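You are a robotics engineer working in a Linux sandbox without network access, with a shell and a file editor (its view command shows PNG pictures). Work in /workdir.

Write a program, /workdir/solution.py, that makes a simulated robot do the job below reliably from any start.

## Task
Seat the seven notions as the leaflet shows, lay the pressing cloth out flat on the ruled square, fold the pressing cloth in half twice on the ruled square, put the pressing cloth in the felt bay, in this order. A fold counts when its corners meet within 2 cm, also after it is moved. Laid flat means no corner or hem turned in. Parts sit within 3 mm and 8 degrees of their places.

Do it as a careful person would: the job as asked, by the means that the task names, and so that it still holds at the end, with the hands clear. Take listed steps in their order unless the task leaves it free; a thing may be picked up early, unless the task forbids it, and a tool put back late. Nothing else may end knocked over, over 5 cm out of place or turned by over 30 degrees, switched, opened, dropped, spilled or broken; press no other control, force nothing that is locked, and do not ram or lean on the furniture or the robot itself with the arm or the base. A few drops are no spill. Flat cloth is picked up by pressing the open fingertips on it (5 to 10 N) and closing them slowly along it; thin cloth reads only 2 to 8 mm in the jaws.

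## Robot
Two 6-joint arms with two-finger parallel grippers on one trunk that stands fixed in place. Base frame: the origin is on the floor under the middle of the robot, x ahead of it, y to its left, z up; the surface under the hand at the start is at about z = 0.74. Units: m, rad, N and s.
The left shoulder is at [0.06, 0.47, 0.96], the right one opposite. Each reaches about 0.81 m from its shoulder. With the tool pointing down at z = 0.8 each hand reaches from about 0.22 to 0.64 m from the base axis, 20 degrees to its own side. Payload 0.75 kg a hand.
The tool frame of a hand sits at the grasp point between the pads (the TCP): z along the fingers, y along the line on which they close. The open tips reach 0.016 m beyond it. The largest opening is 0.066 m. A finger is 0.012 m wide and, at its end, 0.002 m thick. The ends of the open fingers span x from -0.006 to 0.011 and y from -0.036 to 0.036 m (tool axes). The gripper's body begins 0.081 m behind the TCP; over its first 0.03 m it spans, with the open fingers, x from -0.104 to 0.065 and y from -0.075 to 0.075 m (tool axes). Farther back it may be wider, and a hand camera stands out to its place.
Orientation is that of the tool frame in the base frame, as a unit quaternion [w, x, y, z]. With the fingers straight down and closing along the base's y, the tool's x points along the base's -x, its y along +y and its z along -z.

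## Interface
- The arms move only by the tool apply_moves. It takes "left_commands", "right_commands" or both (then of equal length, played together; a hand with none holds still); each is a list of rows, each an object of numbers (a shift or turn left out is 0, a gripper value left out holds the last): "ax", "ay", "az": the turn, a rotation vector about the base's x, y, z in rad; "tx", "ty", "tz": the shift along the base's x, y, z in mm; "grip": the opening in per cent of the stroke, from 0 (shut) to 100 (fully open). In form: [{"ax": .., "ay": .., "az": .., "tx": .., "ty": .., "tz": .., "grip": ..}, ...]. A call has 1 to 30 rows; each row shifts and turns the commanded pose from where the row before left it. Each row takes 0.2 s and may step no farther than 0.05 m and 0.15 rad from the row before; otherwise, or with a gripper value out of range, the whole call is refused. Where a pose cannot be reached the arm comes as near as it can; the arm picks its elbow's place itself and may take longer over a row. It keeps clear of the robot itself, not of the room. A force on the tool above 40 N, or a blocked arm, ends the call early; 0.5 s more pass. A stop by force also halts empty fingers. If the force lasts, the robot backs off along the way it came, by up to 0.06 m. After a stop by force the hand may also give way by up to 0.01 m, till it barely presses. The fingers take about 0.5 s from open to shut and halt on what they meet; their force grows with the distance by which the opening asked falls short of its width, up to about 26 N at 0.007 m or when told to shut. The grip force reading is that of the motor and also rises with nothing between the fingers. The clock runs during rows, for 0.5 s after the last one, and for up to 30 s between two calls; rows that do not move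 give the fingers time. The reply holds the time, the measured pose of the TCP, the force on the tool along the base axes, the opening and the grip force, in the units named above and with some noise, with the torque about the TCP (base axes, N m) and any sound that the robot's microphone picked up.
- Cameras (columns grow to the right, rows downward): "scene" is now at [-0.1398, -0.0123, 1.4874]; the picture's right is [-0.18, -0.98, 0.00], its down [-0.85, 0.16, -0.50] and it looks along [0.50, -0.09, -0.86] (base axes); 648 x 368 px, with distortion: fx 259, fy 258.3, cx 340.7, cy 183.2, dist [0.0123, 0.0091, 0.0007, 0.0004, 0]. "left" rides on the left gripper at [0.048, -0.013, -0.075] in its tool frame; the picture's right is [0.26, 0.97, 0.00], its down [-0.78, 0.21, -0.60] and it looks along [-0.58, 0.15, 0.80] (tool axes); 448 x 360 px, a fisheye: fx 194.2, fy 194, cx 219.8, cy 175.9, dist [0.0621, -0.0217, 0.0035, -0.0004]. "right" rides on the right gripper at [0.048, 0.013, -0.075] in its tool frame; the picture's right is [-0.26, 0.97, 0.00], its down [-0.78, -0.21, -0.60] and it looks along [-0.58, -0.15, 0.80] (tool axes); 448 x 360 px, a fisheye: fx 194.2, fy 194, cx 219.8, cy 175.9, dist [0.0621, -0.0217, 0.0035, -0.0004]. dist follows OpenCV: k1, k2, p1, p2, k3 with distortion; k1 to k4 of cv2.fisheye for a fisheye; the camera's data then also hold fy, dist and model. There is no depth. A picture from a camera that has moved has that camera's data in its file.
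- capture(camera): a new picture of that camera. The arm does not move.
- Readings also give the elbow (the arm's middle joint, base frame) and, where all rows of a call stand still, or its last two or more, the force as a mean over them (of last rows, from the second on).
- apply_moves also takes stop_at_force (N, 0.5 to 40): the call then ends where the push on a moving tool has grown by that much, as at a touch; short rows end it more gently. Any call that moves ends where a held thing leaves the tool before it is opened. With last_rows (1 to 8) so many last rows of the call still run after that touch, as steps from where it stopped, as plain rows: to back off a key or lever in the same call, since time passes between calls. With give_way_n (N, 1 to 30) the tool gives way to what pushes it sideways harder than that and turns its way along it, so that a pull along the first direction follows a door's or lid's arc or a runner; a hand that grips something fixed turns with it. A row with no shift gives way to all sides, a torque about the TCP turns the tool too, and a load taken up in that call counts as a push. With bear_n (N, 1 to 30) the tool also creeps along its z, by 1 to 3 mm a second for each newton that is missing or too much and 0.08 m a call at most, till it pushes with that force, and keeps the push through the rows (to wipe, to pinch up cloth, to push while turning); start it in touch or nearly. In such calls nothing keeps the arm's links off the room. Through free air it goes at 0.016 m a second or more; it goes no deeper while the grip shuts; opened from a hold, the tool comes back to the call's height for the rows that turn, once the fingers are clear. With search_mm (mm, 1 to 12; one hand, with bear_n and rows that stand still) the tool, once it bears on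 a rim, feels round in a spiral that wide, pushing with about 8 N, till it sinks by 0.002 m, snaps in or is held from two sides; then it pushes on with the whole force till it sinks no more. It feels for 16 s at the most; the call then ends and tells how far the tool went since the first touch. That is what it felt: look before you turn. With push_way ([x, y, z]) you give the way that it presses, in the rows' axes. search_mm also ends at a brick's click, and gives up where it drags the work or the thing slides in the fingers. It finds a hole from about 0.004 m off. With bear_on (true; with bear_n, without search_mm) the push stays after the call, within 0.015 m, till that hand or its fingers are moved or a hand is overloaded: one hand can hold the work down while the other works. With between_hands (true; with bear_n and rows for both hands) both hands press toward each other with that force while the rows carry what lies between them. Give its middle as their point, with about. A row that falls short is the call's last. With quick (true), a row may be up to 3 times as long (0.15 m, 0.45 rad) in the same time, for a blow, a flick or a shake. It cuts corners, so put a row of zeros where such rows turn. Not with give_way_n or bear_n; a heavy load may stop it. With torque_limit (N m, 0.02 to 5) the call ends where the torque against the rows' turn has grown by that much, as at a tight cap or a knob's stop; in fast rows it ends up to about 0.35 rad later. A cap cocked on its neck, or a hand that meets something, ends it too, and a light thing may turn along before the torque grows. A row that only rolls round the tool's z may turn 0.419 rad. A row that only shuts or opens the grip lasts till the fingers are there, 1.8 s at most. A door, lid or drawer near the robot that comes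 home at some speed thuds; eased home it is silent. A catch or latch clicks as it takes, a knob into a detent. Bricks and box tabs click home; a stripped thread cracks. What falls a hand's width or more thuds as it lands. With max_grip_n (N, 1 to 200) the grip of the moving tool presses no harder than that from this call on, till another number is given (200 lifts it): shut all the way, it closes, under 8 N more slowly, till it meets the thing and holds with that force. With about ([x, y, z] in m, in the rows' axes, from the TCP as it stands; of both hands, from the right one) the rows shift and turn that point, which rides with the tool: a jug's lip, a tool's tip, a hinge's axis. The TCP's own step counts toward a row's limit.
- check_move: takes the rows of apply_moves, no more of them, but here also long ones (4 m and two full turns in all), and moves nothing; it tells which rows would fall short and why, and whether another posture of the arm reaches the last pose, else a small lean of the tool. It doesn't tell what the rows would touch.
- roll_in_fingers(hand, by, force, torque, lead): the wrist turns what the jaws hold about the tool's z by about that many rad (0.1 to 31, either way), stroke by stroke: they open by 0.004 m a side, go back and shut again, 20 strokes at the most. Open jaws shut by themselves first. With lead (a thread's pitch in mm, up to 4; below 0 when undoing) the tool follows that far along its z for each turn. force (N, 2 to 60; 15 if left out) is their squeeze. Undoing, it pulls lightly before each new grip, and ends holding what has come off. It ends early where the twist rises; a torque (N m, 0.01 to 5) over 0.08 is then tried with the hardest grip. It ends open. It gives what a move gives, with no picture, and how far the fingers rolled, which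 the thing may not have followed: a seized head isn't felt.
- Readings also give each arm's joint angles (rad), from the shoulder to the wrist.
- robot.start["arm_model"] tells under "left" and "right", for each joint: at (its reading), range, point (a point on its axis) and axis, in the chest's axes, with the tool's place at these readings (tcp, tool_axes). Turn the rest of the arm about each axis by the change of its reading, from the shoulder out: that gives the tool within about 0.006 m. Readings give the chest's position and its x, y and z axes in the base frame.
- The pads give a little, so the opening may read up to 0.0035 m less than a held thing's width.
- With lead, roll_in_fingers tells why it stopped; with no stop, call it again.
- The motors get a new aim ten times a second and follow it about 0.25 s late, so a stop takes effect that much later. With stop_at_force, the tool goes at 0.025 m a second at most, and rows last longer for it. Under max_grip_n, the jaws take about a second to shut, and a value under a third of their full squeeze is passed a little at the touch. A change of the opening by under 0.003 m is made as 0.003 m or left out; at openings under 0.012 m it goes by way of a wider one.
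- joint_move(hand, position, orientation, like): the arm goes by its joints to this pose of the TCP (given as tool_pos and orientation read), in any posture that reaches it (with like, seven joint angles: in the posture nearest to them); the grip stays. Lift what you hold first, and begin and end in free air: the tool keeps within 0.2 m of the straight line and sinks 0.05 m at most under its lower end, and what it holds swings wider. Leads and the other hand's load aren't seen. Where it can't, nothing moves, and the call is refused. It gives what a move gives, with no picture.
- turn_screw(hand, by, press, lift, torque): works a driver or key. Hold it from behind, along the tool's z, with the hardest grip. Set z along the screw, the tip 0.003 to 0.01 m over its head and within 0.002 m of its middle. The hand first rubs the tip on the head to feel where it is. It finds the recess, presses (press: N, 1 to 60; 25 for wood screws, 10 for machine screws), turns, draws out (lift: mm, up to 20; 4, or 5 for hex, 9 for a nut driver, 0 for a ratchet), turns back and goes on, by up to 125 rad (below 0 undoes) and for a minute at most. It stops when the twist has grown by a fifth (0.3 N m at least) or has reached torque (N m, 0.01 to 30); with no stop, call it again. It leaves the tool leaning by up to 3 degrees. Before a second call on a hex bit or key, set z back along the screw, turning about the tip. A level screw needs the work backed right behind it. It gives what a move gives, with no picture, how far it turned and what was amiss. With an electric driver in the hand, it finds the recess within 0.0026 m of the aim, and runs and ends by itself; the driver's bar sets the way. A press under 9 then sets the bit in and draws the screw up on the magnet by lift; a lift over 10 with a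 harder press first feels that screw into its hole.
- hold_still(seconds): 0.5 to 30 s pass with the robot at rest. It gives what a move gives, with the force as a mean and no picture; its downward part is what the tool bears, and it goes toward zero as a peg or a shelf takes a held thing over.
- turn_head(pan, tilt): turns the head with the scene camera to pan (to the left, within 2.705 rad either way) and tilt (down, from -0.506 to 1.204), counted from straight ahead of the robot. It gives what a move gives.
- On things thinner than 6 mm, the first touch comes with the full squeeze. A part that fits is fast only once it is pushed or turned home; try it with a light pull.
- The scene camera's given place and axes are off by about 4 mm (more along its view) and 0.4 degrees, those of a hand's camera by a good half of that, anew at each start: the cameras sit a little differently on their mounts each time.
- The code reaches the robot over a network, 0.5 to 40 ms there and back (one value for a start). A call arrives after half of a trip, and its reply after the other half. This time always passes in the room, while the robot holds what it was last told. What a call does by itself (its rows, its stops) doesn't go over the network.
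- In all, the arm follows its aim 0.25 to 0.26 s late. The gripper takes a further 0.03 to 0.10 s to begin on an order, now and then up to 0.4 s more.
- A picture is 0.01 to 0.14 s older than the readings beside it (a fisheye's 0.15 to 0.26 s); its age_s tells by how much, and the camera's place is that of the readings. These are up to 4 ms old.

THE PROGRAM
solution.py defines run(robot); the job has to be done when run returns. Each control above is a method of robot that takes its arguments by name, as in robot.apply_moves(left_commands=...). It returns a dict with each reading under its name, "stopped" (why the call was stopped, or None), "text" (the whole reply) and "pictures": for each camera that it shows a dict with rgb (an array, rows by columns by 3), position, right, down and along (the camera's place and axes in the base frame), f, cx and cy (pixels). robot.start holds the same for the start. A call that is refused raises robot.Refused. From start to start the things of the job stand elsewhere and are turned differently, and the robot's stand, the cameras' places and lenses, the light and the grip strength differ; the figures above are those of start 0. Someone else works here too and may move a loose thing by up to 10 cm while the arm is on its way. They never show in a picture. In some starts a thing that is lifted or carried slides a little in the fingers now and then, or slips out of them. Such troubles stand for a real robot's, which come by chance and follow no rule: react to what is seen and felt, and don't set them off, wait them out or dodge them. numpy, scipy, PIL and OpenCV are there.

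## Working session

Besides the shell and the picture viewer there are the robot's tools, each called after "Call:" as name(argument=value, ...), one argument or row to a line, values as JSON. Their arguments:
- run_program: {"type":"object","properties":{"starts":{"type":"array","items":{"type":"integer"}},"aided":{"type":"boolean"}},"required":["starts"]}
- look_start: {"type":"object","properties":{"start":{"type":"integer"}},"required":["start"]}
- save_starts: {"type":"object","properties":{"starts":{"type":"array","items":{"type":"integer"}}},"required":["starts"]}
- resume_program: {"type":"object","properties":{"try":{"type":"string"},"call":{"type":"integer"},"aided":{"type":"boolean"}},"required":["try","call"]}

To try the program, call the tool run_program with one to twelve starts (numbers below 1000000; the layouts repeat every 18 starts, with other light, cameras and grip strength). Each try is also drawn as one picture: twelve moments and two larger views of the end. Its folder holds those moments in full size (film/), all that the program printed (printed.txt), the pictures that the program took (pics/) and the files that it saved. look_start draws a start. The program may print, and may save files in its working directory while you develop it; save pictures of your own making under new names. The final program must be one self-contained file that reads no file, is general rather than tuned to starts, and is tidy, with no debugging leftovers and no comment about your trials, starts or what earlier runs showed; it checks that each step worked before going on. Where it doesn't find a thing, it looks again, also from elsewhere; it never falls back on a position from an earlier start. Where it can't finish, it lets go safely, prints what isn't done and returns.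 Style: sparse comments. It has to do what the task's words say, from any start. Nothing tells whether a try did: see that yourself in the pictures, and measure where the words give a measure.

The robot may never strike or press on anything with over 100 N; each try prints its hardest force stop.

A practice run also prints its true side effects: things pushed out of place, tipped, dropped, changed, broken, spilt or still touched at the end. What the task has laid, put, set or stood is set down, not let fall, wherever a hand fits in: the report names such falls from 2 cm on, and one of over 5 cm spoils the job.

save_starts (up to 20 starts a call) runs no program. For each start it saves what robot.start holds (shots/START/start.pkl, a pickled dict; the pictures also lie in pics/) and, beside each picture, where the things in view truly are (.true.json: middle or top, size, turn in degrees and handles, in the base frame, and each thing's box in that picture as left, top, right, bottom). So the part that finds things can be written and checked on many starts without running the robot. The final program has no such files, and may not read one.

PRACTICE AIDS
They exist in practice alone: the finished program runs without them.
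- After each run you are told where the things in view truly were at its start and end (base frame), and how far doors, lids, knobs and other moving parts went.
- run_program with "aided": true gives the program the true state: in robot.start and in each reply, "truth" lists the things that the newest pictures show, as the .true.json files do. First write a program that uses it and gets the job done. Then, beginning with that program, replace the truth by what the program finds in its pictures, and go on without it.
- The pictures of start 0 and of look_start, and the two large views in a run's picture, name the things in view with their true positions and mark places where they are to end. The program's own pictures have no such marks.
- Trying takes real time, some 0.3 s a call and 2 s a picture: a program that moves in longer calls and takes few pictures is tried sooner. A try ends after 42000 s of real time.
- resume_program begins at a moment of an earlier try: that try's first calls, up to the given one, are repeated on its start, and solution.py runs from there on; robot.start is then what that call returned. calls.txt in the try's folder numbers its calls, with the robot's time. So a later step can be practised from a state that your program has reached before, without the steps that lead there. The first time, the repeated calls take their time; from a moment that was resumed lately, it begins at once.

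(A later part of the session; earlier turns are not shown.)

View /workdir/view/a.png

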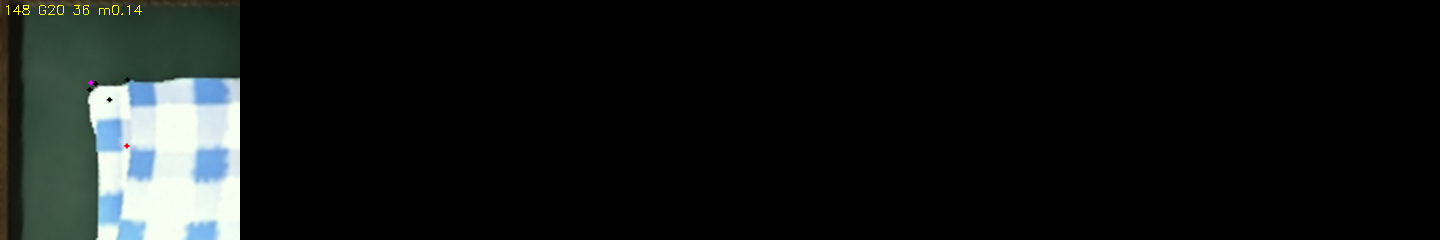

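```bash
cd /workdir; cat > ed4.py <<'E'
from sub import sub
sub('D','np.arange(0, 0.032, 0.0015)','np.arange(-0.0045, 0.028, 0.0015)')
sub('D','(length(self.plan.points - tip) < 0.03)] - tip','(length(self.plan.points - tip) < 0.033)] - tip')
s=open('src/g_cloth.py').read()
s=s[:s.index('def draw_from_bay')]+'''def draw_from_bay(rig, corner):
    """Draws the cloth by its top layer over the wall onto the ruled square, which unrolls a fold that lies on the right."""
    arm = rig.right
    poses = (pinch_pose(arm, at_height(corner.p + depth * corner.inward, TABLE + BOARD + 0.001), bearing(corner.inward), 0.04,
                        surroundings(rig), 0.8) for depth in np.arange(INSET, 0.15, 0.008))
    pose = next((pose for pose in poses if pose is not None), None)
    if pose is None:
        raise Failed("the cloth lies where the fingers do not get to it")
    hover(rig, {arm: pose})
    if any(pinch(rig, {arm: pose}, width) for width in (0.035, 0.04, 0.045)):
        start, end = pose.p, rig.mat([min(0.48 - rig.mat.p[0], 0.05), rig.cloth_y + 0.14, TIP + 0.008])
        yaw = yaw_and_lean(pose.R)[0]
        rig.move({arm: [arm.over(start + t * (end - start) + UP * z, yaw) for t, z in ((0.04, 0.06), (0.8, 0.06), (1, 0))]}, 0.012)
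    release_cloth(rig, [arm])


def corner_in_bay(rig, checks):
    return Corner(rig.tray(rig.tray.local(checks).max(0)), -rig.tray.R.T[[1, 0]], rig.top_checks)


'''+s[s.index('def bring_onto_mat'):]
open('src/g_cloth.py','w').write(s)
sub('G','draw_from_bay(rig, checks)\n','draw_from_bay(rig, corner_in_bay(rig, checks))\n')
sub('G','rig.folded_side, rig.bottom_corner = way * rig.mat.R[:, 0], None','rig.folded_side = way * rig.mat.R[:, 0]')
s=open('src/i_job.py').read()
s=s[:s.index('def corners_meet')]+'''def overhang(rig, cloth):
    """How far the upper half hides the corners of the lower one, along either hem."""
    guess = open_corner(rig, cloth)
    top = look_down(rig, guess.p, -guess.hems[0], 0.004).top_corner(guess)
    return np.zeros(2) if top is None else np.maximum(guess.hems @ (rig.bottom_corner - top.tip), 0)


def top_in_bay(rig):
    """The top corner of the cloth if all of it lies inside the walls."""
    checks = find_checks(survey(rig).view, rig.mat)
    if checks is None or (np.abs(rig.tray.local(checks) - BAY)[:, :2] > BAY_SIZE / 2).any():
        return None
    guess = corner_in_bay(rig, checks)
    hover(rig, {rig.right: fingertip(rig.right, guess.p + [-0.04, 0, 0.03], bearing(rig.tray.R[:, 0]))})
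    return ClothMap(rig.look(rig.right), Pose(rig.tray(BAY), rig.tray.R), 0.001, BOARD + 0.004, size=BAY_SIZE).top_corner(guess)


def corners_meet(top, hidden):
    """Whether the top corner, what stands out under it and the hidden corners lie together."""
    return top.misfit < 0.6 and length(np.maximum(top.hems @ (top.p - top.tip), 0.7 * hidden)) < CORNER_GAP


def stow(rig, cloth, notions):
    """Turns the second fold to the right and draws the cloth into the bay by it."""
    goal = rig.mat([min(0.425 - rig.mat.p[0], 0.02), rig.cloth_y + 0.035, 0])
    for _ in range(7):
        middle = middle_of(cloth.sheet())
        angle = wrap(bearing(-rig.tray.R[:, 1]) - bearing(open_corner(rig, cloth).hems[0]))
        if abs(angle) > 0.3 or length(middle - goal) > 0.035:
            slide_folded(rig, middle, goal, angle + np.clip(angle / 2, -0.3, 0.3))
            rig.folded_side = -rig.tray.R[:, 1]
        else:
            find_tray(rig, notions)
            if take_by_fold(rig, cloth):
                lay_in_bay(rig)
                top = top_in_bay(rig)
                if top is not None:
                    return top
        cloth = survey(rig)
        if not lies_as(cloth, QUARTER, 2):
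            break
    return None


def open_out(rig, top):
    """Unrolls badly folded cloth out of the bay and hangs it by the two corners of its top layer."""
    draw_from_bay(rig, top)
    let_go, cloth = at_height(tip_of(rig.right), TABLE), survey(rig)
    rig.folded_side = -rig.mat.R[:, 0]
    found = cloth.corners(let_go, 0.06)
    if not found or cloth.area < 0.33 * CLOTH ** 2:
        return False
    end = cloth.outermost(rig.mat.p, unit(rig.mat.R @ [-1, 1, 0]), MAT[0])
    hem = unit(found[0].p - end)
    other = Corner(end + hem * max(length(found[0].p - end) - 0.285, 0), np.array([hem, np.cross(UP, hem)]),
                   (1 - top.blue[0], top.blue[1]))
    taken = (take_corner(rig, rig.left, found[0], 1, surroundings(rig))
             and take_corner(rig, rig.right, other, 1, surroundings(rig) + hand_solids(rig.left.pose), covering=True))
    return lay_taken(rig, taken, 1)


def fold_and_stow(rig, notions):
    top = None
    for _ in range(12):
        spread = hang_and_lay(rig) if top is None else open_out(rig, top)
        cloth, top = fold(rig, smooth(rig)) if spread else None, None
        if cloth is not None:
            hidden = overhang(rig, cloth)
            top = stow(rig, cloth, notions)
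            if top is not None and corners_meet(top, hidden):
                rig.park(*rig.arms)
                return
    raise Failed("no attempt left the cloth neatly folded in the bay")


'''+s[s.index('def run('):]
open('src/i_job.py','w').write(s)
sub('J','draws the cloth into the bay by it."""','draws the cloth into the bay by it; its top corner there, or None."""')
sub('G','''def take_corner(rig, arm, corner, way, solids):
''','''def take_corner(rig, arm, corner, way, solids, covering=False):
    """Pinches up a corner; one that is covering other cloth does not show in the outline and is taken where it is given."""
''')
sub('G','''        seen = corner_near(rig, arm, corner.p, 0.09)
        if seen is None:
            return False
''','''        seen = corner_near(rig, arm, corner.p, 0.09)
        if seen is None:
            return False
        if covering:
            seen = corner
''')
s=open('tr.py').read()
s=s[:s.index('def met')]+'''def met(r,top,h):
    offs('BAY',2); s=f'meet {r} {(1e3*top.hems@(top.p-top.tip)).round().astype(int)} {(1e3*h).round().astype(int)} m{top.misfit:.2f}'; print(SPY.n,s); TR.append(s)
wrap_fn('corners_meet',met)
'''
s=s.replace("wrap_fn('lies_in_bay',lambda *a:offs('BAY',2))\n","")
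open('tr.py','w').write(s)
s=open('devhook.py').read()
s=s.replace("return dict(clock=SPY.clock,","return dict(more={k:np.array(getattr(rig,k),float).tolist() for k in ('folded_side','top_checks','bottom_corner') if getattr(rig,k) is not None},clock=SPY.clock,")
s=s.replace("        if 'room' in s:","        for k,x in s.get('more',{}).items(): setattr(rig,k,np.array(x))\n        if 'room' in s:")
open('devhook.py','w').write(s)
E
python3 ed4.py; cat e70.py tr.py > e78.py; ./p.sh e78.py 209_start148 'Q=dict(held=1,go="rig.top_checks=(1,1); rig.folded_side=np.array([0,-1.,0]); t=stow(rig,survey(rig),NOTIONS); corners_meet(t,np.zeros(2)); open_out(rig,t); survey(rig); DEV(str(1))")'
```

```text
(no output)
```

Call:
resume_program(
  try="209_start148",
  call=247,
  aided=true,
)

```text
start 148: the program ran to its end; ended at 681 s after 102 calls; force stops 0; side effects: none; picture: runs/223_start148/film.png
truly, at the start (base frame, m): blue cotton reel middle [0.434, 0.161, 0.764], turned 82.0 degrees; red cotton reel middle [0.382, 0.104, 0.764], turned 111.0 degrees; black cotton reel middle [0.446, 0.226, 0.764], turned 150.0 degrees; tailors thimble middle [0.295, 0.111, 0.755], turned 57.0 degrees; round tape measure middle [0.352, 0.318, 0.755], turned 94.0 degrees; little pincushion middle [0.322, 0.226, 0.763], turned 37.0 degrees; chalk pen middle [0.349, 0.177, 0.776], turned -177.0 degrees; pressing cloth middle [0.57, 0.291, 0.756], its own corners [[0.523, 0.396, 0.741], [0.51, 0.25, 0.74], [0.628, 0.237, 0.741], [0.639, 0.386, 0.741]], 30% lying open; ruled square top [0.45, -0.13, 0.74], turned -90.0 degrees; felt bay top [0.525, -0.465, 0.748], turned -90.0 degrees; pink notions tray middle [0.375, 0.215, 0.746], turned -90.0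 degrees
truly, at the end (base frame, m): blue cotton reel middle [0.434, 0.161, 0.764], turned 82.0 degrees; red cotton reel middle [0.382, 0.104, 0.764], turned 111.0 degrees; black cotton reel middle [0.446, 0.226, 0.764], turned 150.0 degrees; tailors thimble middle [0.295, 0.111, 0.755], turned 57.0 degrees; round tape measure middle [0.352, 0.318, 0.755], turned 94.0 degrees; little pincushion middle [0.322, 0.226, 0.763], turned 37.0 degrees; chalk pen middle [0.349, 0.177, 0.776], turned -177.0 degrees; pressing cloth middle [0.465, -0.127, 0.742], its own corners [[0.317, -0.282, 0.741], [0.607, -0.274, 0.75], [0.607, 0.012, 0.753], [0.322, 0.014, 0.741]], 96% lying open; ruled square top [0.45, -0.13, 0.74], turned -90.0 degrees; felt bay top [0.525, -0.465, 0.748], turned -90.0 degrees; wooden fitting tray middle [0.46, -0.465, 0.758], turned -90.0 degrees; pink notions tray middle [0.375, 0.215, 0.746], turned -90.0 degrees
38 stowed [10]
Q 1:-2,0,0 3:-2,5,1 2:-11,-3,3 G12 | held 1:-3,1,0 3:-2,4,1 2:-7,-5,3 G10 | BAY 1:-6,7,0 3:-1,7,1 2:-4,-3,3 G11 | meet True [12  3] [0 0] m0.20
```

```bash
cd /workdir; python3 sq.py 223_start148 40 400 6 230; ./lg.sh 223 148 meet 50
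```

```text
39 meet True [12 3] [0 0] m0.20
49 pinch right [ 131. -292. 9.] yaw 45 lean 4 drift [-0. 0. 16.] w 0.0018 True
54 draw_from_bay None [0.0,0.0]
67 pinch left [ 36. 130. 2.] yaw -87 lean 19 drift [-2. 0. 10.] w 0.0043 True
67 take_corner True [4.3,0.0]
 [call 77 stop] stopped in row 2 (right hand): the held thing left the tool; the commanded pose is now the measured one []
80 pinch right [115. -86. 1.] yaw 19 lean 8 drift [-3. 4. 15.] w 0.0018 True
80 take_corner True [4.3,1.8]
86 lay_out True [4.0,1.8]
98 open_out True [0.0,0.0]
102 1 [[-133,-152,1],[157,-144,10],[157,142,13],[-128,144,1]] 0.96 0.753 [0.0,0.0]
```

View /workdir/view/a.png

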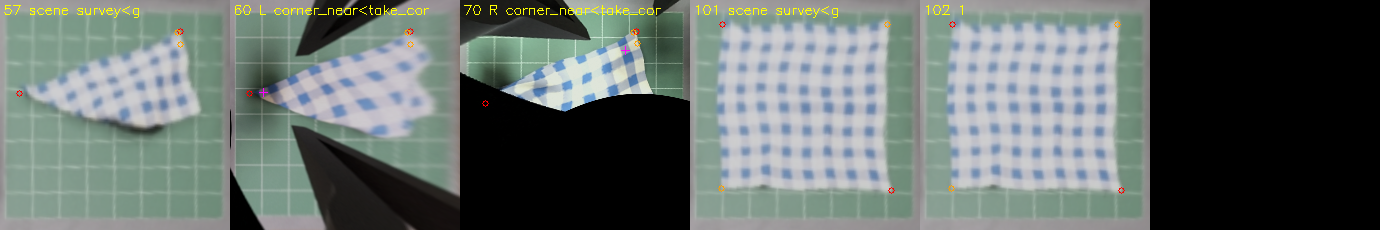

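```bash
cd /workdir; cp -r src bak_src_224; ./p.sh e78.py '' 'Q=dict(cloth=1,rounds=3,held=1)'
```

```text
(no output)
```

Call:
run_program(
  starts=[180,181,182,183,184,185,186,187,188,189,190,191],
  aided=true,
)

```text
start 180: the program ran to its end; ended at 1108 s after 606 calls; force stops 0; side effects: none; picture: runs/224_start180/film.png
truly, at the start (base frame, m): blue cotton reel middle [0.363, 0.155, 0.764], turned 179.0 degrees; red cotton reel middle [0.37, 0.352, 0.764], turned -89.0 degrees; black cotton reel middle [0.392, 0.268, 0.764], turned 78.0 degrees; tailors thimble middle [0.297, 0.219, 0.755], turned 163.0 degrees; round tape measure middle [0.281, 0.357, 0.755], turned 74.0 degrees; little pincushion middle [0.293, 0.271, 0.763], turned -150.0 degrees; chalk pen middle [0.311, 0.174, 0.776], turned 47.0 degrees; pressing cloth middle [0.52, 0.341, 0.756], its own corners [[0.473, 0.446, 0.741], [0.46, 0.3, 0.74], [0.578, 0.287, 0.741], [0.589, 0.436, 0.741]], 30% lying open; ruled square top [0.4, -0.08, 0.74], turned -90.0 degrees; felt bay top [0.475, -0.415, 0.748], turned -90.0 degrees; pink notions tray middle [0.323, 0.255, 0.746], turned -89.0 degrees
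truly, at the end (base frame, m): blue cotton reel middle [0.363, 0.155, 0.764], turned 179.0 degrees; red cotton reel middle [0.37, 0.352, 0.764], turned -89.0 degrees; black cotton reel middle [0.392, 0.268, 0.764], turned 78.0 degrees; tailors thimble middle [0.297, 0.219, 0.755], turned 163.0 degrees; round tape measure middle [0.281, 0.357, 0.755], turned 74.0 degrees; little pincushion middle [0.293, 0.271, 0.763], turned -150.0 degrees; chalk pen middle [0.311, 0.176, 0.776], turned 45.0 degrees; pressing cloth middle [0.469, -0.409, 0.753], its own corners [[0.551, -0.346, 0.757], [0.539, -0.335, 0.749], [0.544, -0.345, 0.75], [0.54, -0.349, 0.749]], 26% lying open; ruled square top [0.4, -0.08, 0.74], turned -90.0 degrees; felt bay top [0.475, -0.415, 0.748], turned -90.0 degrees; wooden fitting tray middle [0.41, -0.415, 0.758], turned -90.0 degrees; pink notions tray middle [0.323, 0.255, 0.746], turned -89.0 degrees
182 turn [2, 7] | 235 f2 NO [3, 7] | 343 stowed [22] | 446 turn [9, 19] | 498 f2 NO [8, 11] | 604 stowed [18]
arch 1,1,-1 | pull -2,1,-9 t-19,-19 w1.8 | W1.80 | arch 5,-2,0 | pull 1,3,-4 t-16,-11 w2.1 | W2.10 | F2 1:-1,-1,-7 3:4,3,-1 2:4,10,3 G16 | Q 1:1,-2,-5 3:-2,4,-1 2:-12,5,1 G16 | held 1:0,-2,-5 3:-2,4,-1 2:-7,-2,2 G10 | BAY 1:-1,-2,-5 3:0,-2,1 2:6,-22,2 G23 | meet False [21  0] [3 0] m0.12 | arch 4,-13,-21 | pull -3,-2,-10 t-18,-18 w1.8 | W1.80 | arch 8,-7,-16 | pull 5,-8,-13 t-27,-10 w2.1 | W2.10 | F2 1:-3,6,-1 3:12,6,-2 2:11,5,9 G17 | Q 1:-5,-3,-1 3:-8,15,-1 2:-5,15,8 G20 | held 1:-6,-4,0 3:-7,15,0 2:-5,17,8 G22 | BAY 1:-4,-4,-1 3:-5,10,-1 2:7,-1,7 G18 | meet True [ 9 -1] [9 4] m0.06

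start 181: the program ran to its end; ended at 577 s after 319 calls; force stops 0; side effects: none; picture: runs/224_start181/film.png
truly, at the start (base frame, m): blue cotton reel middle [0.292, 0.122, 0.764], turned 109.0 degrees; red cotton reel middle [0.392, 0.318, 0.764], turned -97.0 degrees; black cotton reel middle [0.354, 0.274, 0.764], turned 96.0 degrees; tailors thimble middle [0.338, 0.137, 0.755], turned -102.0 degrees; round tape measure middle [0.301, 0.314, 0.755], turned -97.0 degrees; little pincushion middle [0.29, 0.23, 0.763], turned -97.0 degrees; chalk pen middle [0.244, 0.203, 0.776], turned -31.0 degrees; pressing cloth middle [0.52, 0.291, 0.756], its own corners [[0.473, 0.396, 0.741], [0.46, 0.25, 0.74], [0.578, 0.237, 0.741], [0.589, 0.386, 0.741]], 30% lying open; ruled square top [0.4, -0.13, 0.74], turned -90.0 degrees; felt bay top [0.475, -0.465, 0.748], turned -90.0 degrees; pink notions tray middle [0.33, 0.23, 0.746], turned -97.0 degrees; patched orange t-shirt middle [0.756, 0.271, 0.778], its own corners (two of the hem, then the upper outer ends) [[0.786, 0.248, 0.745], [0.728, 0.259, 0.745], [0.661, 0.238, 0.745], [0.806, 0.314, 0.745]], the middle of its top edge [0.721, 0.275, 0.804], 17% lying open; mending basket middle [0.745, 0.265, 0.767], turned -90.0 degrees; leaflet middle [0.694, -0.098, 0.873], turned -96.0 degrees
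truly, at the end (base frame, m): blue cotton reel middle [0.296, 0.148, 0.764], turned 100.0 degrees; red cotton reel middle [0.392, 0.318, 0.764], turned -97.0 degrees; black cotton reel middle [0.354, 0.274, 0.764], turned 96.0 degrees; tailors thimble middle [0.338, 0.137, 0.755], turned -102.0 degrees; round tape measure middle [0.301, 0.314, 0.755], turned -97.0 degrees; little pincushion middle [0.29, 0.23, 0.763], turned -97.0 degrees; chalk pen middle [0.244, 0.203, 0.776], turned -31.0 degrees; pressing cloth middle [0.47, -0.45, 0.751], its own corners [[0.543, -0.373, 0.749], [0.538, -0.379, 0.749], [0.539, -0.389, 0.753], [0.544, -0.379, 0.753]], 27% lying open; ruled square top [0.4, -0.13, 0.74], turned -90.0 degrees; felt bay top [0.475, -0.465, 0.748], turned -90.0 degrees; wooden fitting tray middle [0.41, -0.465, 0.758], turned -90.0 degrees; pink notions tray middle [0.33, 0.23, 0.746], turned -97.0 degrees
153 turn [3, 8] | 207 f2 NO [4, 9] | 317 stowed [16]
arch 10,2,-3 | pull -2,6,-36 t-16,-22 w1.3 | W1.30 | arch -1,7,-4 | pull -5,7,-6 t-14,-23 w2.1 | W2.10 | F2 1:-2,7,0 3:-2,-7,1 2:-3,1,3 G14 | Q 1:-7,-2,0 3:7,-1,1 2:-4,-5,3 G14 | held 1:-7,-4,0 3:7,-2,1 2:-3,-6,3 G14 | BAY 1:-5,-6,0 3:1,-6,4 2:-4,-16,4 G17 | meet True [12  1] [3 9] m0.18

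start 182: the program ran to its end; ended at 13 s after 13 calls; force stops 0; side effects: none; picture: runs/224_start182/film.png
truly, at the start (base frame, m): blue cotton reel middle [0.504, 0.128, 0.76], turned -159.0 degrees; red cotton reel middle [0.417, 0.139, 0.764], turned 53.0 degrees; black cotton reel middle [0.287, 0.176, 0.764], turned 87.0 degrees; tailors thimble middle [0.336, 0.159, 0.755], turned -97.0 degrees; round tape measure middle [0.391, 0.29, 0.755], turned 160.0 degrees; little pincushion middle [0.298, 0.286, 0.763], turned 33.0 degrees; chalk pen middle [0.301, 0.13, 0.776], turned -168.0 degrees; pressing cloth middle [0.57, 0.291, 0.756], its own corners [[0.523, 0.396, 0.741], [0.51, 0.25, 0.74], [0.628, 0.237, 0.741], [0.639, 0.386, 0.741]], 30% lying open; ruled square top [0.45, -0.13, 0.74], turned -90.0 degrees; felt bay top [0.525, -0.465, 0.748], turned -90.0 degrees; pink notions tray middle [0.362, 0.234, 0.746], turned -92.0 degrees
truly, at the end (base frame, m): blue cotton reel middle [0.504, 0.128, 0.76], turned -159.0 degrees; red cotton reel middle [0.417, 0.139, 0.764], turned 53.0 degrees; black cotton reel middle [0.287, 0.176, 0.764], turned 87.0 degrees; tailors thimble middle [0.336, 0.159, 0.755], turned -97.0 degrees; round tape measure middle [0.391, 0.29, 0.755], turned 160.0 degrees; little pincushion middle [0.298, 0.286, 0.763], turned 33.0 degrees; chalk pen middle [0.301, 0.13, 0.776], turned -168.0 degrees; pressing cloth middle [0.57, 0.291, 0.756], its own corners [[0.523, 0.396, 0.741], [0.51, 0.25, 0.74], [0.628, 0.237, 0.741], [0.639, 0.386, 0.741]], 30% lying open; ruled square top [0.45, -0.13, 0.74], turned -90.0 degrees; felt bay top [0.525, -0.465, 0.748], turned -90.0 degrees;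 wooden fitting tray middle [0.46, -0.465, 0.758], turned -90.0 degrees; pink notions tray middle [0.362, 0.234, 0.746], turned -92.0 degrees


FAILED the ruled square was not found

start 183: the program ran to its end; ended at 572 s after 299 calls; force stops 0; side effects: none; picture: runs/224_start183/film.png
truly, at the start (base frame, m): blue cotton reel middle [0.334, 0.115, 0.764], turned -46.0 degrees; red cotton reel middle [0.314, 0.236, 0.764], turned -20.0 degrees; black cotton reel middle [0.345, 0.179, 0.764], turned -22.0 degrees; tailors thimble middle [0.392, 0.264, 0.755], turned -48.0 degrees; round tape measure middle [0.455, 0.065, 0.751], turned -150.0 degrees; little pincushion middle [0.266, 0.125, 0.763], turned 104.0 degrees; chalk pen middle [0.252, 0.062, 0.776], turned -48.0 degrees; pressing cloth middle [0.519, 0.241, 0.756], its own corners [[0.473, 0.346, 0.741], [0.46, 0.2, 0.74], [0.578, 0.187, 0.741], [0.589, 0.336, 0.741]], 30% lying open; ruled square top [0.4, -0.18, 0.74], turned -90.0 degrees; felt bay top [0.475, -0.515, 0.748], turned -90.0 degrees; pink notions tray middle [0.312, 0.165, 0.746], turned -90.0 degrees; leaflet middle [0.701, -0.162, 0.873], turned -93.0 degrees; wooden fitting tray middle [0.41, -0.515, 0.758], turned -90.0 degrees
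truly, at the end (base frame, m): blue cotton reel middle [0.295, 0.119, 0.764], turned -55.0 degrees; red cotton reel middle [0.295, 0.241, 0.764], turned -30.0 degrees; black cotton reel middle [0.315, 0.181, 0.764], turned -31.0 degrees; tailors thimble middle [0.376, 0.256, 0.755], turned -57.0 degrees; round tape measure middle [0.384, 0.076, 0.751], turned -162.0 degrees; little pincushion middle [0.229, 0.14, 0.763], turned 95.0 degrees; chalk pen middle [0.205, 0.08, 0.776], turned -57.0 degrees; pressing cloth middle [0.47, -0.519, 0.752], its own corners [[0.547, -0.461, 0.752], [0.546, -0.467, 0.749], [0.539, -0.44, 0.751], [0.538, -0.434, 0.749]], 30% lying open; ruled square top [0.4, -0.18, 0.74], turned -90.0 degrees; felt bay top [0.475, -0.515, 0.748], turned -90.0 degrees; wooden fitting tray middle [0.41, -0.515, 0.758], turned -90.0 degrees; pink notions tray middle [0.28, 0.172, 0.746], turned -99.0 degrees
181 turn [1, 9] | 193 turn [1, 6] | 297 stowed [33]
arch 2,-1,0 | pull 0,0,-9 t-26,-13 w2.1 | W2.10 | F2 1:0,3,-4 3:18,7,-3 2:18,9,-2 G20 | Q 1:-2,-1,-2 3:-12,24,-1 2:-13,21,1 G27 | held 1:-2,-2,-2 3:-13,25,-1 2:-13,22,0 G29 | BAY 1:-1,-6,-3 3:-9,27,-3 2:-8,21,-1 G34 | meet True [6 7] [15  1] m0.09

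start 184: the program ran to its end; ended at 513 s after 270 calls; force stops 0; side effects: none; picture: runs/224_start184/film.png
truly, at the start (base frame, m): blue cotton reel middle [0.434, 0.161, 0.764], turned 82.0 degrees; red cotton reel middle [0.382, 0.104, 0.764], turned 111.0 degrees; black cotton reel middle [0.446, 0.226, 0.764], turned 150.0 degrees; tailors thimble middle [0.295, 0.111, 0.755], turned 57.0 degrees; round tape measure middle [0.352, 0.318, 0.755], turned 94.0 degrees; little pincushion middle [0.322, 0.226, 0.763], turned 37.0 degrees; chalk pen middle [0.349, 0.177, 0.776], turned -177.0 degrees; pressing cloth middle [0.57, 0.291, 0.756], its own corners [[0.523, 0.396, 0.741], [0.51, 0.25, 0.74], [0.628, 0.237, 0.741], [0.639, 0.386, 0.741]], 30% lying open; ruled square top [0.45, -0.13, 0.74], turned -90.0 degrees; felt bay top [0.525, -0.465, 0.748], turned -90.0 degrees; pink notions tray middle [0.375, 0.215, 0.746], turned -90.0 degrees
truly, at the end (base frame, m): blue cotton reel middle [0.434, 0.161, 0.764], turned 82.0 degrees; red cotton reel middle [0.382, 0.104, 0.764], turned 111.0 degrees; black cotton reel middle [0.446, 0.226, 0.764], turned 150.0 degrees; tailors thimble middle [0.293, 0.112, 0.755], turned 56.0 degrees; round tape measure middle [0.352, 0.318, 0.755], turned 94.0 degrees; little pincushion middle [0.322, 0.226, 0.763], turned 37.0 degrees; chalk pen middle [0.349, 0.177, 0.776], turned -177.0 degrees; pressing cloth middle [0.52, -0.449, 0.751], its own corners [[0.588, -0.378, 0.749], [0.581, -0.383, 0.748], [0.595, -0.378, 0.75], [0.591, -0.366, 0.749]], 29% lying open; ruled square top [0.45, -0.13, 0.74], turned -90.0 degrees; felt bay top [0.525, -0.465, 0.748], turned -90.0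 degrees; wooden fitting tray middle [0.46, -0.465, 0.758], turned -90.0 degrees; pink notions tray middle [0.375, 0.215, 0.746], turned -90.0 degrees
161 turn [3, 5] | 268 stowed [19]
arch 1,-2,0 | pull 0,1,-3 t-18,-15 w2.0 | W2.00 | F2 1:-4,5,0 3:9,0,0 2:10,6,0 G14 | Q 1:-5,-5,0 3:-1,9,0 2:-8,9,0 G15 | held 1:-4,-4,0 3:0,9,0 2:-7,10,0 G14 | BAY 1:-7,-5,-1 3:3,12,0 2:7,0,1 G20 | meet True [11  0] [11  0] m0.15

start 185: the program ran to its end; ended at 565 s after 317 calls; force stops 0; side effects: none; picture: runs/224_start185/film.png
truly, at the start (base frame, m): blue cotton reel middle [0.321, 0.177, 0.764], turned 115.0 degrees; red cotton reel middle [0.451, 0.204, 0.76], turned -140.0 degrees; black cotton reel middle [0.345, 0.337, 0.764], turned -41.0 degrees; tailors thimble middle [0.394, 0.25, 0.755], turned -153.0 degrees; round tape measure middle [0.272, 0.31, 0.755], turned -87.0 degrees; little pincushion middle [0.252, 0.217, 0.763], turned -31.0 degrees; chalk pen middle [0.322, 0.26, 0.776], turned -27.0 degrees; pressing cloth middle [0.519, 0.341, 0.756], its own corners [[0.473, 0.446, 0.741], [0.46, 0.3, 0.74], [0.577, 0.287, 0.741], [0.589, 0.436, 0.741]], 30% lying open; ruled square top [0.4, -0.08, 0.74], turned -90.0 degrees; felt bay top [0.475, -0.415, 0.748], turned -90.0 degrees; pink notions tray middle [0.316, 0.232, 0.746], turned -87.0 degrees
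truly, at the end (base frame, m): blue cotton reel middle [0.321, 0.178, 0.764], turned 115.0 degrees; red cotton reel middle [0.438, 0.188, 0.76], turned -169.0 degrees; black cotton reel middle [0.345, 0.337, 0.764], turned -41.0 degrees; tailors thimble middle [0.394, 0.25, 0.755], turned -153.0 degrees; round tape measure middle [0.272, 0.31, 0.755], turned -87.0 degrees; little pincushion middle [0.252, 0.217, 0.763], turned -31.0 degrees; chalk pen middle [0.321, 0.26, 0.776], turned -27.0 degrees; pressing cloth middle [0.477, -0.414, 0.752], its own corners [[0.554, -0.348, 0.749], [0.548, -0.347, 0.749], [0.547, -0.349, 0.754], [0.549, -0.336, 0.749]], 27% lying open; ruled square top [0.4, -0.08, 0.74], turned -90.0 degrees; felt bay top [0.475, -0.415, 0.748], turned -90.0 degrees; wooden fitting tray middle [0.41, -0.415, 0.758], turned -90.0 degrees; pink notions tray middle [0.316, 0.232, 0.746], turned -87.0 degrees
155 turn [5, 6] | 208 f2 NO [5, 7] | 315 stowed [14]
arch 4,-2,-5 | pull 3,-6,-46 t-26,-8 w1.7 | W1.70 | arch 7,-1,-3 | pull 5,7,-25 t-24,-14 w1.9 | W1.90 | F2 1:0,5,0 3:12,3,0 2:7,20,5 G22 | Q 1:-5,0,0 3:-2,10,0 2:-12,4,7 G14 | held 1:-6,0,0 3:-2,11,0 2:-9,2,6 G13 | BAY 1:-6,1,0 3:-5,12,0 2:-7,-1,5 G14 | meet True [14  4] [5 6] m0.22

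start 186: the program ran to its end; ended at 392 s after 198 calls; force stops 0; side effects: none; picture: runs/224_start186/film.png
truly, at the start (base frame, m): blue cotton reel middle [0.438, 0.187, 0.76], turned -99.0 degrees; red cotton reel middle [0.347, 0.37, 0.764], turned 47.0 degrees; black cotton reel middle [0.375, 0.297, 0.764], turned -90.0 degrees; tailors thimble middle [0.299, 0.167, 0.755], turned -105.0 degrees; round tape measure middle [0.279, 0.324, 0.755], turned -69.0 degrees; little pincushion middle [0.313, 0.25, 0.763], turned -54.0 degrees; chalk pen middle [0.242, 0.157, 0.776], turned -7.0 degrees; pressing cloth middle [0.519, 0.341, 0.756], its own corners [[0.473, 0.446, 0.741], [0.46, 0.3, 0.74], [0.577, 0.287, 0.741], [0.589, 0.436, 0.741]], 30% lying open; ruled square top [0.4, -0.08, 0.74], turned -90.0 degrees; felt bay top [0.475, -0.415, 0.748], turned -90.0 degrees; pink notions tray middle [0.325, 0.265, 0.746], turned -90.0 degrees; patched orange t-shirt middle [0.756, 0.321, 0.778], its own corners (two of the hem, then the upper outer ends) [[0.786, 0.298, 0.745], [0.728, 0.309, 0.745], [0.661, 0.289, 0.745], [0.806, 0.364, 0.745]], the middle of its top edge [0.721, 0.325, 0.804], 17% lying open; mending basket middle [0.745, 0.315, 0.767], turned -90.0 degrees
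truly, at the end (base frame, m): blue cotton reel middle [0.436, 0.185, 0.76], turned -105.0 degrees; red cotton reel middle [0.347, 0.37, 0.764], turned 47.0 degrees; black cotton reel middle [0.375, 0.297, 0.764], turned -90.0 degrees; tailors thimble middle [0.299, 0.167, 0.755], turned -105.0 degrees; round tape measure middle [0.279, 0.324, 0.755], turned -69.0 degrees; little pincushion middle [0.313, 0.25, 0.763], turned -54.0 degrees; chalk pen middle [0.242, 0.157, 0.776], turned -7.0 degrees; pressing cloth middle [0.353, -0.06, 0.744], its own corners [[0.482, 0.101, 0.756], [0.236, 0.05, 0.76], [0.253, -0.211, 0.742], [0.5, -0.185, 0.752]], 83% lying open; ruled square top [0.4, -0.08, 0.74], turned -90.0 degrees; felt bay top [0.475, -0.415, 0.748], turned -90.0 degrees; wooden fitting tray middle [0.41, -0.415, 0.758], turned -90.0 degrees; pink notions tray middle [0.325, 0.265, 0.746], turned -90.0 degrees; folded blue t-shirt middle [0.705, -0.469, 0.771], turned -89.0 degrees
99 flat NO 0.47 | 138 hang NO [15] | 198 flat NO 0.83

FAILED dev limit

start 187: the program ran to its end; ended at 579 s after 309 calls; force stops 1, the hardest at 40 N; side effects: none; picture: runs/224_start187/film.png
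truly, at the start (base frame, m): blue cotton reel middle [0.395, 0.175, 0.764], turned -127.0 degrees; red cotton reel middle [0.454, 0.154, 0.76], turned 123.0 degrees; black cotton reel middle [0.283, 0.157, 0.764], turned -37.0 degrees; tailors thimble middle [0.269, 0.211, 0.755], turned -139.0 degrees; round tape measure middle [0.269, 0.373, 0.755], turned -46.0 degrees; little pincushion middle [0.379, 0.358, 0.763], turned 43.0 degrees; chalk pen middle [0.339, 0.217, 0.776], turned 12.0 degrees; pressing cloth middle [0.52, 0.341, 0.756], its own corners [[0.473, 0.446, 0.741], [0.46, 0.3, 0.74], [0.578, 0.287, 0.741], [0.589, 0.436, 0.741]], 30% lying open; ruled square top [0.4, -0.08, 0.74], turned -90.0 degrees; felt bay top [0.475, -0.415, 0.748], turned -90.0 degrees; pink notions tray middle [0.325, 0.265, 0.746], turned -90.0 degrees; wooden fitting tray middle [0.41, -0.415, 0.758], turned -90.0 degrees; leaflet middle [0.746, -0.087, 0.873], turned -104.0 degrees
truly, at the end (base frame, m): blue cotton reel middle [0.395, 0.175, 0.764], turned -127.0 degrees; red cotton reel middle [0.444, 0.146, 0.76], turned 104.0 degrees; black cotton reel middle [0.271, 0.196, 0.764], turned -32.0 degrees; tailors thimble middle [0.268, 0.221, 0.755], turned -140.0 degrees; round tape measure middle [0.269, 0.373, 0.755], turned -47.0 degrees; little pincushion middle [0.379, 0.358, 0.763], turned 42.0 degrees; chalk pen middle [0.339, 0.217, 0.776], turned 12.0 degrees; pressing cloth middle [0.473, -0.415, 0.752], its own corners [[0.546, -0.34, 0.749], [0.543, -0.345, 0.749], [0.545, -0.345, 0.755], [0.546, -0.341, 0.753]], 28% lying open; ruled square top [0.4, -0.08, 0.74], turned -90.0 degrees; felt bay top [0.475, -0.415, 0.748], turned -90.0 degrees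; wooden fitting tray middle [0.41, -0.415, 0.758], turned -90.0 degrees; pink notions tray middle [0.325, 0.265, 0.746], turned -90.0 degrees; folded blue t-shirt middle [0.705, -0.47, 0.771], turned -89.0 degrees
158 turn [6, 7] | 201 f2 NO [4, 6] | 307 stowed [7]
arch 0,-4,-1 | pull -5,-3,-4 t-16,-16 w2.3 | arch 1,-3,0 | pull -1,-3,-5 t-18,-16 w1.8 | W1.80 | F2 1:0,5,0 3:3,-2,4 2:0,-2,6 G9 | Q 1:-5,0,0 3:2,3,3 2:-3,3,4 G8 | held 1:-5,0,0 3:2,3,2 2:-2,2,4 G8 | BAY 1:-3,-5,0 3:0,-1,4 2:-1,-5,6 G8 | meet True [6 0] [4 4] m0.10

start 188: the program ran to its end; ended at 874 s after 472 calls; force stops 0; side effects: none; picture: runs/224_start188/film.png
truly, at the start (base frame, m): blue cotton reel middle [0.348, 0.258, 0.764], turned 149.0 degrees; red cotton reel middle [0.293, 0.188, 0.764], turned -59.0 degrees; black cotton reel middle [0.379, 0.058, 0.764], turned 38.0 degrees; tailors thimble middle [0.23, 0.088, 0.755], turned 109.0 degrees; round tape measure middle [0.383, 0.192, 0.755], turned -9.0 degrees; little pincushion middle [0.337, 0.126, 0.763], turned 24.0 degrees; chalk pen middle [0.23, 0.179, 0.776], turned 42.0 degrees; pressing cloth middle [0.52, 0.241, 0.756], its own corners [[0.473, 0.346, 0.741], [0.46, 0.2, 0.74], [0.578, 0.187, 0.741], [0.589, 0.336, 0.741]], 30% lying open; ruled square top [0.4, -0.18, 0.74], turned -90.0 degrees; felt bay top [0.475, -0.515, 0.748], turned -90.0 degrees; pink notions tray middle [0.312, 0.165, 0.746], turned -94.0 degrees
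truly, at the end (base frame, m): blue cotton reel middle [0.348, 0.258, 0.764], turned 149.0 degrees; red cotton reel middle [0.293, 0.188, 0.764], turned -59.0 degrees; black cotton reel middle [0.377, 0.059, 0.764], turned 37.0 degrees; tailors thimble middle [0.23, 0.088, 0.755], turned 109.0 degrees; round tape measure middle [0.383, 0.192, 0.755], turned -9.0 degrees; little pincushion middle [0.337, 0.126, 0.763], turned 24.0 degrees; chalk pen middle [0.23, 0.179, 0.776], turned 42.0 degrees; pressing cloth middle [0.437, -0.166, 0.743], its own corners [[0.287, -0.32, 0.747], [0.532, -0.269, 0.741], [0.53, -0.025, 0.743], [0.3, -0.036, 0.743]], 85% lying open; ruled square top [0.4, -0.18, 0.74], turned -90.0 degrees; felt bay top [0.475, -0.515, 0.748], turned -90.0 degrees; wooden fitting tray middle [0.41, -0.515, 0.758], turned -90.0 degrees; pink notions tray middle [0.312, 0.165, 0.746], turned -94.0 degrees
168 turn [3, 8] | 180 turn [3, 8] | 232 f2 NO [3, 9] | 338 stowed [32] | 396 flat NO 0.78 | 472 flat NO 0.85
arch -2,0,-1 | pull -5,3,-4 t-4,-18 w2.6 | W2.60 | arch 4,-1,2 | pull 3,10,-12 t-21,-20 w1.8 | W1.80 | F2 1:-5,2,-7 3:-3,2,0 2:-2,23,-4 G23 | Q 1:-2,-6,-7 3:-1,-4,0 2:-15,-6,0 G16 | held 1:-1,-7,-7 3:-1,-4,0 2:-6,-12,3 G14 | BAY 1:-3,-10,-8 3:-1,-9,-1 2:7,-32,2 G33 | meet False [27 -1] [3 0] m0.23
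FAILED dev limit

start 189: the program ran to its end; ended at 1086 s after 575 calls; force stops 0; side effects: none; picture: runs/224_start189/film.png
truly, at the start (base frame, m): blue cotton reel middle [0.303, 0.128, 0.764], turned -158.0 degrees; red cotton reel middle [0.288, 0.179, 0.764], turned -172.0 degrees; black cotton reel middle [0.456, 0.111, 0.76], turned 163.0 degrees; tailors thimble middle [0.356, 0.145, 0.755], turned -172.0 degrees; round tape measure middle [0.292, 0.275, 0.755], turned 129.0 degrees; little pincushion middle [0.381, 0.22, 0.763], turned 144.0 degrees; chalk pen middle [0.242, 0.127, 0.776], turned -17.0 degrees; pressing cloth middle [0.52, 0.291, 0.756], its own corners [[0.473, 0.396, 0.741], [0.46, 0.25, 0.74], [0.578, 0.237, 0.741], [0.589, 0.386, 0.741]], 30% lying open; ruled square top [0.4, -0.13, 0.74], turned -90.0 degrees; felt bay top [0.475, -0.465, 0.748], turned -90.0 degrees; pink notions tray middle [0.31, 0.209, 0.746], turned -92.0 degrees; leaflet middle [0.715, -0.148, 0.873], turned -90.0 degrees
truly, at the end (base frame, m): blue cotton reel middle [0.309, 0.147, 0.759], turned 179.0 degrees; red cotton reel middle [0.295, 0.209, 0.764], turned -171.0 degrees; black cotton reel middle [0.427, 0.076, 0.76], turned 103.0 degrees; tailors thimble middle [0.363, 0.177, 0.755], turned -172.0 degrees; round tape measure middle [0.298, 0.304, 0.755], turned 131.0 degrees; little pincushion middle [0.388, 0.25, 0.763], turned 145.0 degrees; chalk pen middle [0.251, 0.183, 0.752], turned -13.0 degrees; pressing cloth middle [0.462, -0.465, 0.753], its own corners [[0.558, -0.412, 0.755], [0.542, -0.394, 0.749], [0.523, -0.394, 0.749], [0.522, -0.4, 0.749]], 28% lying open; ruled square top [0.4,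 -0.13, 0.74], turned -90.0 degrees; felt bay top [0.475, -0.465, 0.748], turned -90.0 degrees; wooden fitting tray middle [0.41, -0.465, 0.758], turned -90.0 degrees; folded blue t-shirt middle [0.705, -0.52, 0.771], turned -89.0 degrees; folded blue t-shirt middle [0.715, -0.516, 0.75], turned -91.0 degrees; leaflet middle [0.715, -0.148, 0.873], turned -90.0 degrees; pink notions tray middle [0.318, 0.246, 0.746], turned -91.0 degrees
186 turn [7, 11] | 295 stowed [27] | 416 turn [5, 16] | 467 f2 NO [4, 14] | 574 stowed [39]
arch 13,-1,3 | pull 1,24,-18 t-16,-24 w2.1 | W2.10 | F2 1:6,3,-3 3:10,-1,-1 2:5,16,13 G23 | Q 1:-3,6,-3 3:0,9,-1 2:-14,3,12 G20 | held 1:-3,6,-3 3:0,10,-1 2:-7,-1,10 G17 | BAY 1:-3,3,-4 3:4,-2,1 2:0,-19,12 G27 | meet False [23  0] [0 3] m0.16 | arch 1,-3,-17 | pull -1,-1,-5 t1,-30 w1.8 | W1.80 | arch 7,-7,-14 | pull 1,-3,-4 t-10,-26 w2.1 | W2.10 | F2 1:3,-2,1 3:12,-17,0 2:16,-19,9 G26 | Q 1:2,4,1 3:15,15,0 2:17,19,6 G26 | held 1:2,3,1 3:15,14,0 2:21,13,6 G25 | BAY 1:1,6,0 3:20,6,0 2:36,-12,6 G40 | meet False [20 -1] [ 8 16] m0.07
FAILED dev limit

start 190: the program ran to its end; ended at 546 s after 291 calls; force stops 0; side effects: none; picture: runs/224_start190/film.png
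truly, at the start (base frame, m): blue cotton reel middle [0.401, 0.105, 0.764], turned 25.0 degrees; red cotton reel middle [0.39, 0.325, 0.764], turned -132.0 degrees; black cotton reel middle [0.377, 0.234, 0.764], turned 136.0 degrees; tailors thimble middle [0.45, 0.154, 0.751], turned 45.0 degrees; round tape measure middle [0.3, 0.322, 0.755], turned -104.0 degrees; little pincushion middle [0.253, 0.23, 0.763], turned -157.0 degrees; chalk pen middle [0.323, 0.27, 0.776], turned -146.0 degrees; pressing cloth middle [0.52, 0.291, 0.756], its own corners [[0.473, 0.396, 0.741], [0.46, 0.25, 0.74], [0.578, 0.237, 0.741], [0.589, 0.386, 0.741]], 30% lying open; ruled square top [0.4, -0.13, 0.74], turned -90.0 degrees; felt bay top [0.475, -0.465, 0.748], turned -90.0 degrees; pink notions tray middle [0.325, 0.215, 0.746], turned -90.0 degrees; leaflet middle [0.731, -0.124, 0.873], turned -82.0 degrees
truly, at the end (base frame, m): blue cotton reel middle [0.401, 0.105, 0.764], turned 25.0 degrees; red cotton reel middle [0.39, 0.325, 0.764], turned -132.0 degrees; black cotton reel middle [0.377, 0.234, 0.764], turned 136.0 degrees; round tape measure middle [0.3, 0.322, 0.755], turned -104.0 degrees; little pincushion middle [0.253, 0.23, 0.763], turned -157.0 degrees; chalk pen middle [0.323, 0.27, 0.776], turned -146.0 degrees; pressing cloth middle [0.472, -0.469, 0.752], its own corners [[0.545, -0.4, 0.75], [0.54, -0.401, 0.749], [0.548, -0.403, 0.752], [0.547, -0.392, 0.75]], 29% lying open; ruled square top [0.4, -0.13, 0.74], turned -90.0 degrees; felt bay top [0.475, -0.465, 0.748], turned -90.0 degrees; wooden fitting tray middle [0.41, -0.465, 0.758], turned -90.0 degrees; pink notions tray middle [0.325, 0.215, 0.746], turned -90.0 degrees
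179 turn [3, 11] | 289 stowed [11]
arch -2,-1,-1 | pull 3,4,-5 t-26,-22 w2.0 | W2.00 | F2 1:1,5,0 3:6,-1,2 2:6,6,2 G9 | Q 1:-4,-1,0 3:0,7,2 2:-4,4,3 G9 | held 1:-4,-1,0 3:0,7,2 2:-4,3,3 G9 | BAY 1:-5,-1,-1 3:2,8,0 2:3,-3,2 G11 | meet True [15  0] [3 3] m0.12

start 191: the program ran to its end; ended at 377 s after 193 calls; force stops 2, the hardest at 50 N; side effects: none; picture: runs/224_start191/film.png
truly, at the start (base frame, m): blue cotton reel middle [0.467, 0.17, 0.764], turned -87.0 degrees; red cotton reel middle [0.444, 0.345, 0.764], turned 172.0 degrees; black cotton reel middle [0.424, 0.226, 0.764], turned -81.0 degrees; tailors thimble middle [0.491, 0.253, 0.755], turned -68.0 degrees; round tape measure middle [0.346, 0.371, 0.755], turned 33.0 degrees; little pincushion middle [0.397, 0.175, 0.763], turned 92.0 degrees; chalk pen middle [0.521, 0.198, 0.772], turned 148.0 degrees; pressing cloth middle [0.619, 0.341, 0.756], its own corners [[0.573, 0.446, 0.741], [0.56, 0.3, 0.74], [0.677, 0.287, 0.741], [0.689, 0.436, 0.741]], 30% lying open; ruled square top [0.5, -0.08, 0.74], turned -90.0 degrees; felt bay top [0.575, -0.415, 0.748], turned -90.0 degrees; pink notions tray middle [0.412, 0.264, 0.746], turned -87.0 degrees
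truly, at the end (base frame, m): blue cotton reel middle [0.467, 0.17, 0.764], turned -87.0 degrees; red cotton reel middle [0.444, 0.345, 0.764], turned 172.0 degrees; black cotton reel middle [0.424, 0.226, 0.764], turned -81.0 degrees; tailors thimble middle [0.491, 0.253, 0.755], turned -68.0 degrees; round tape measure middle [0.346, 0.371, 0.755], turned 33.0 degrees; little pincushion middle [0.397, 0.175, 0.763], turned 92.0 degrees; chalk pen middle [0.519, 0.195, 0.772], turned 145.0 degrees; pressing cloth middle [0.462, -0.107, 0.744], its own corners [[0.487, 0.102, 0.746], [0.28, -0.094, 0.762], [0.487, -0.256, 0.741], [0.627, -0.143, 0.741]], 83% lying open; ruled square top [0.5, -0.08, 0.74], turned -90.0 degrees; felt bay top [0.575, -0.415, 0.748], turned -90.0 degrees; leaflet middle [0.834, -0.084, 0.873], turned -99.0 degrees; pink notions tray middle [0.412, 0.264, 0.746], turned -87.0 degrees; wooden fitting tray middle [0.51, -0.415, 0.758], turned -90.0 degrees; mending basket middle [0.845, 0.315, 0.767], turned -90.0 degrees; patched orange t-shirt middle [0.856, 0.321, 0.778], its own corners (two of the hem, then the upper outer ends) [[0.886, 0.299, 0.745], [0.828, 0.309, 0.745], [0.761, 0.289, 0.745], [0.906, 0.364, 0.745]], the middle of its top edge [0.821, 0.325, 0.804], 17% lying open; folded blue t-shirt middle [0.805, -0.469, 0.771], turned -89.0 degrees
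118 flat NO 0.8 | 139 hang NO 0.79 | 193 hang NO 0.83

FAILED dev limit
```

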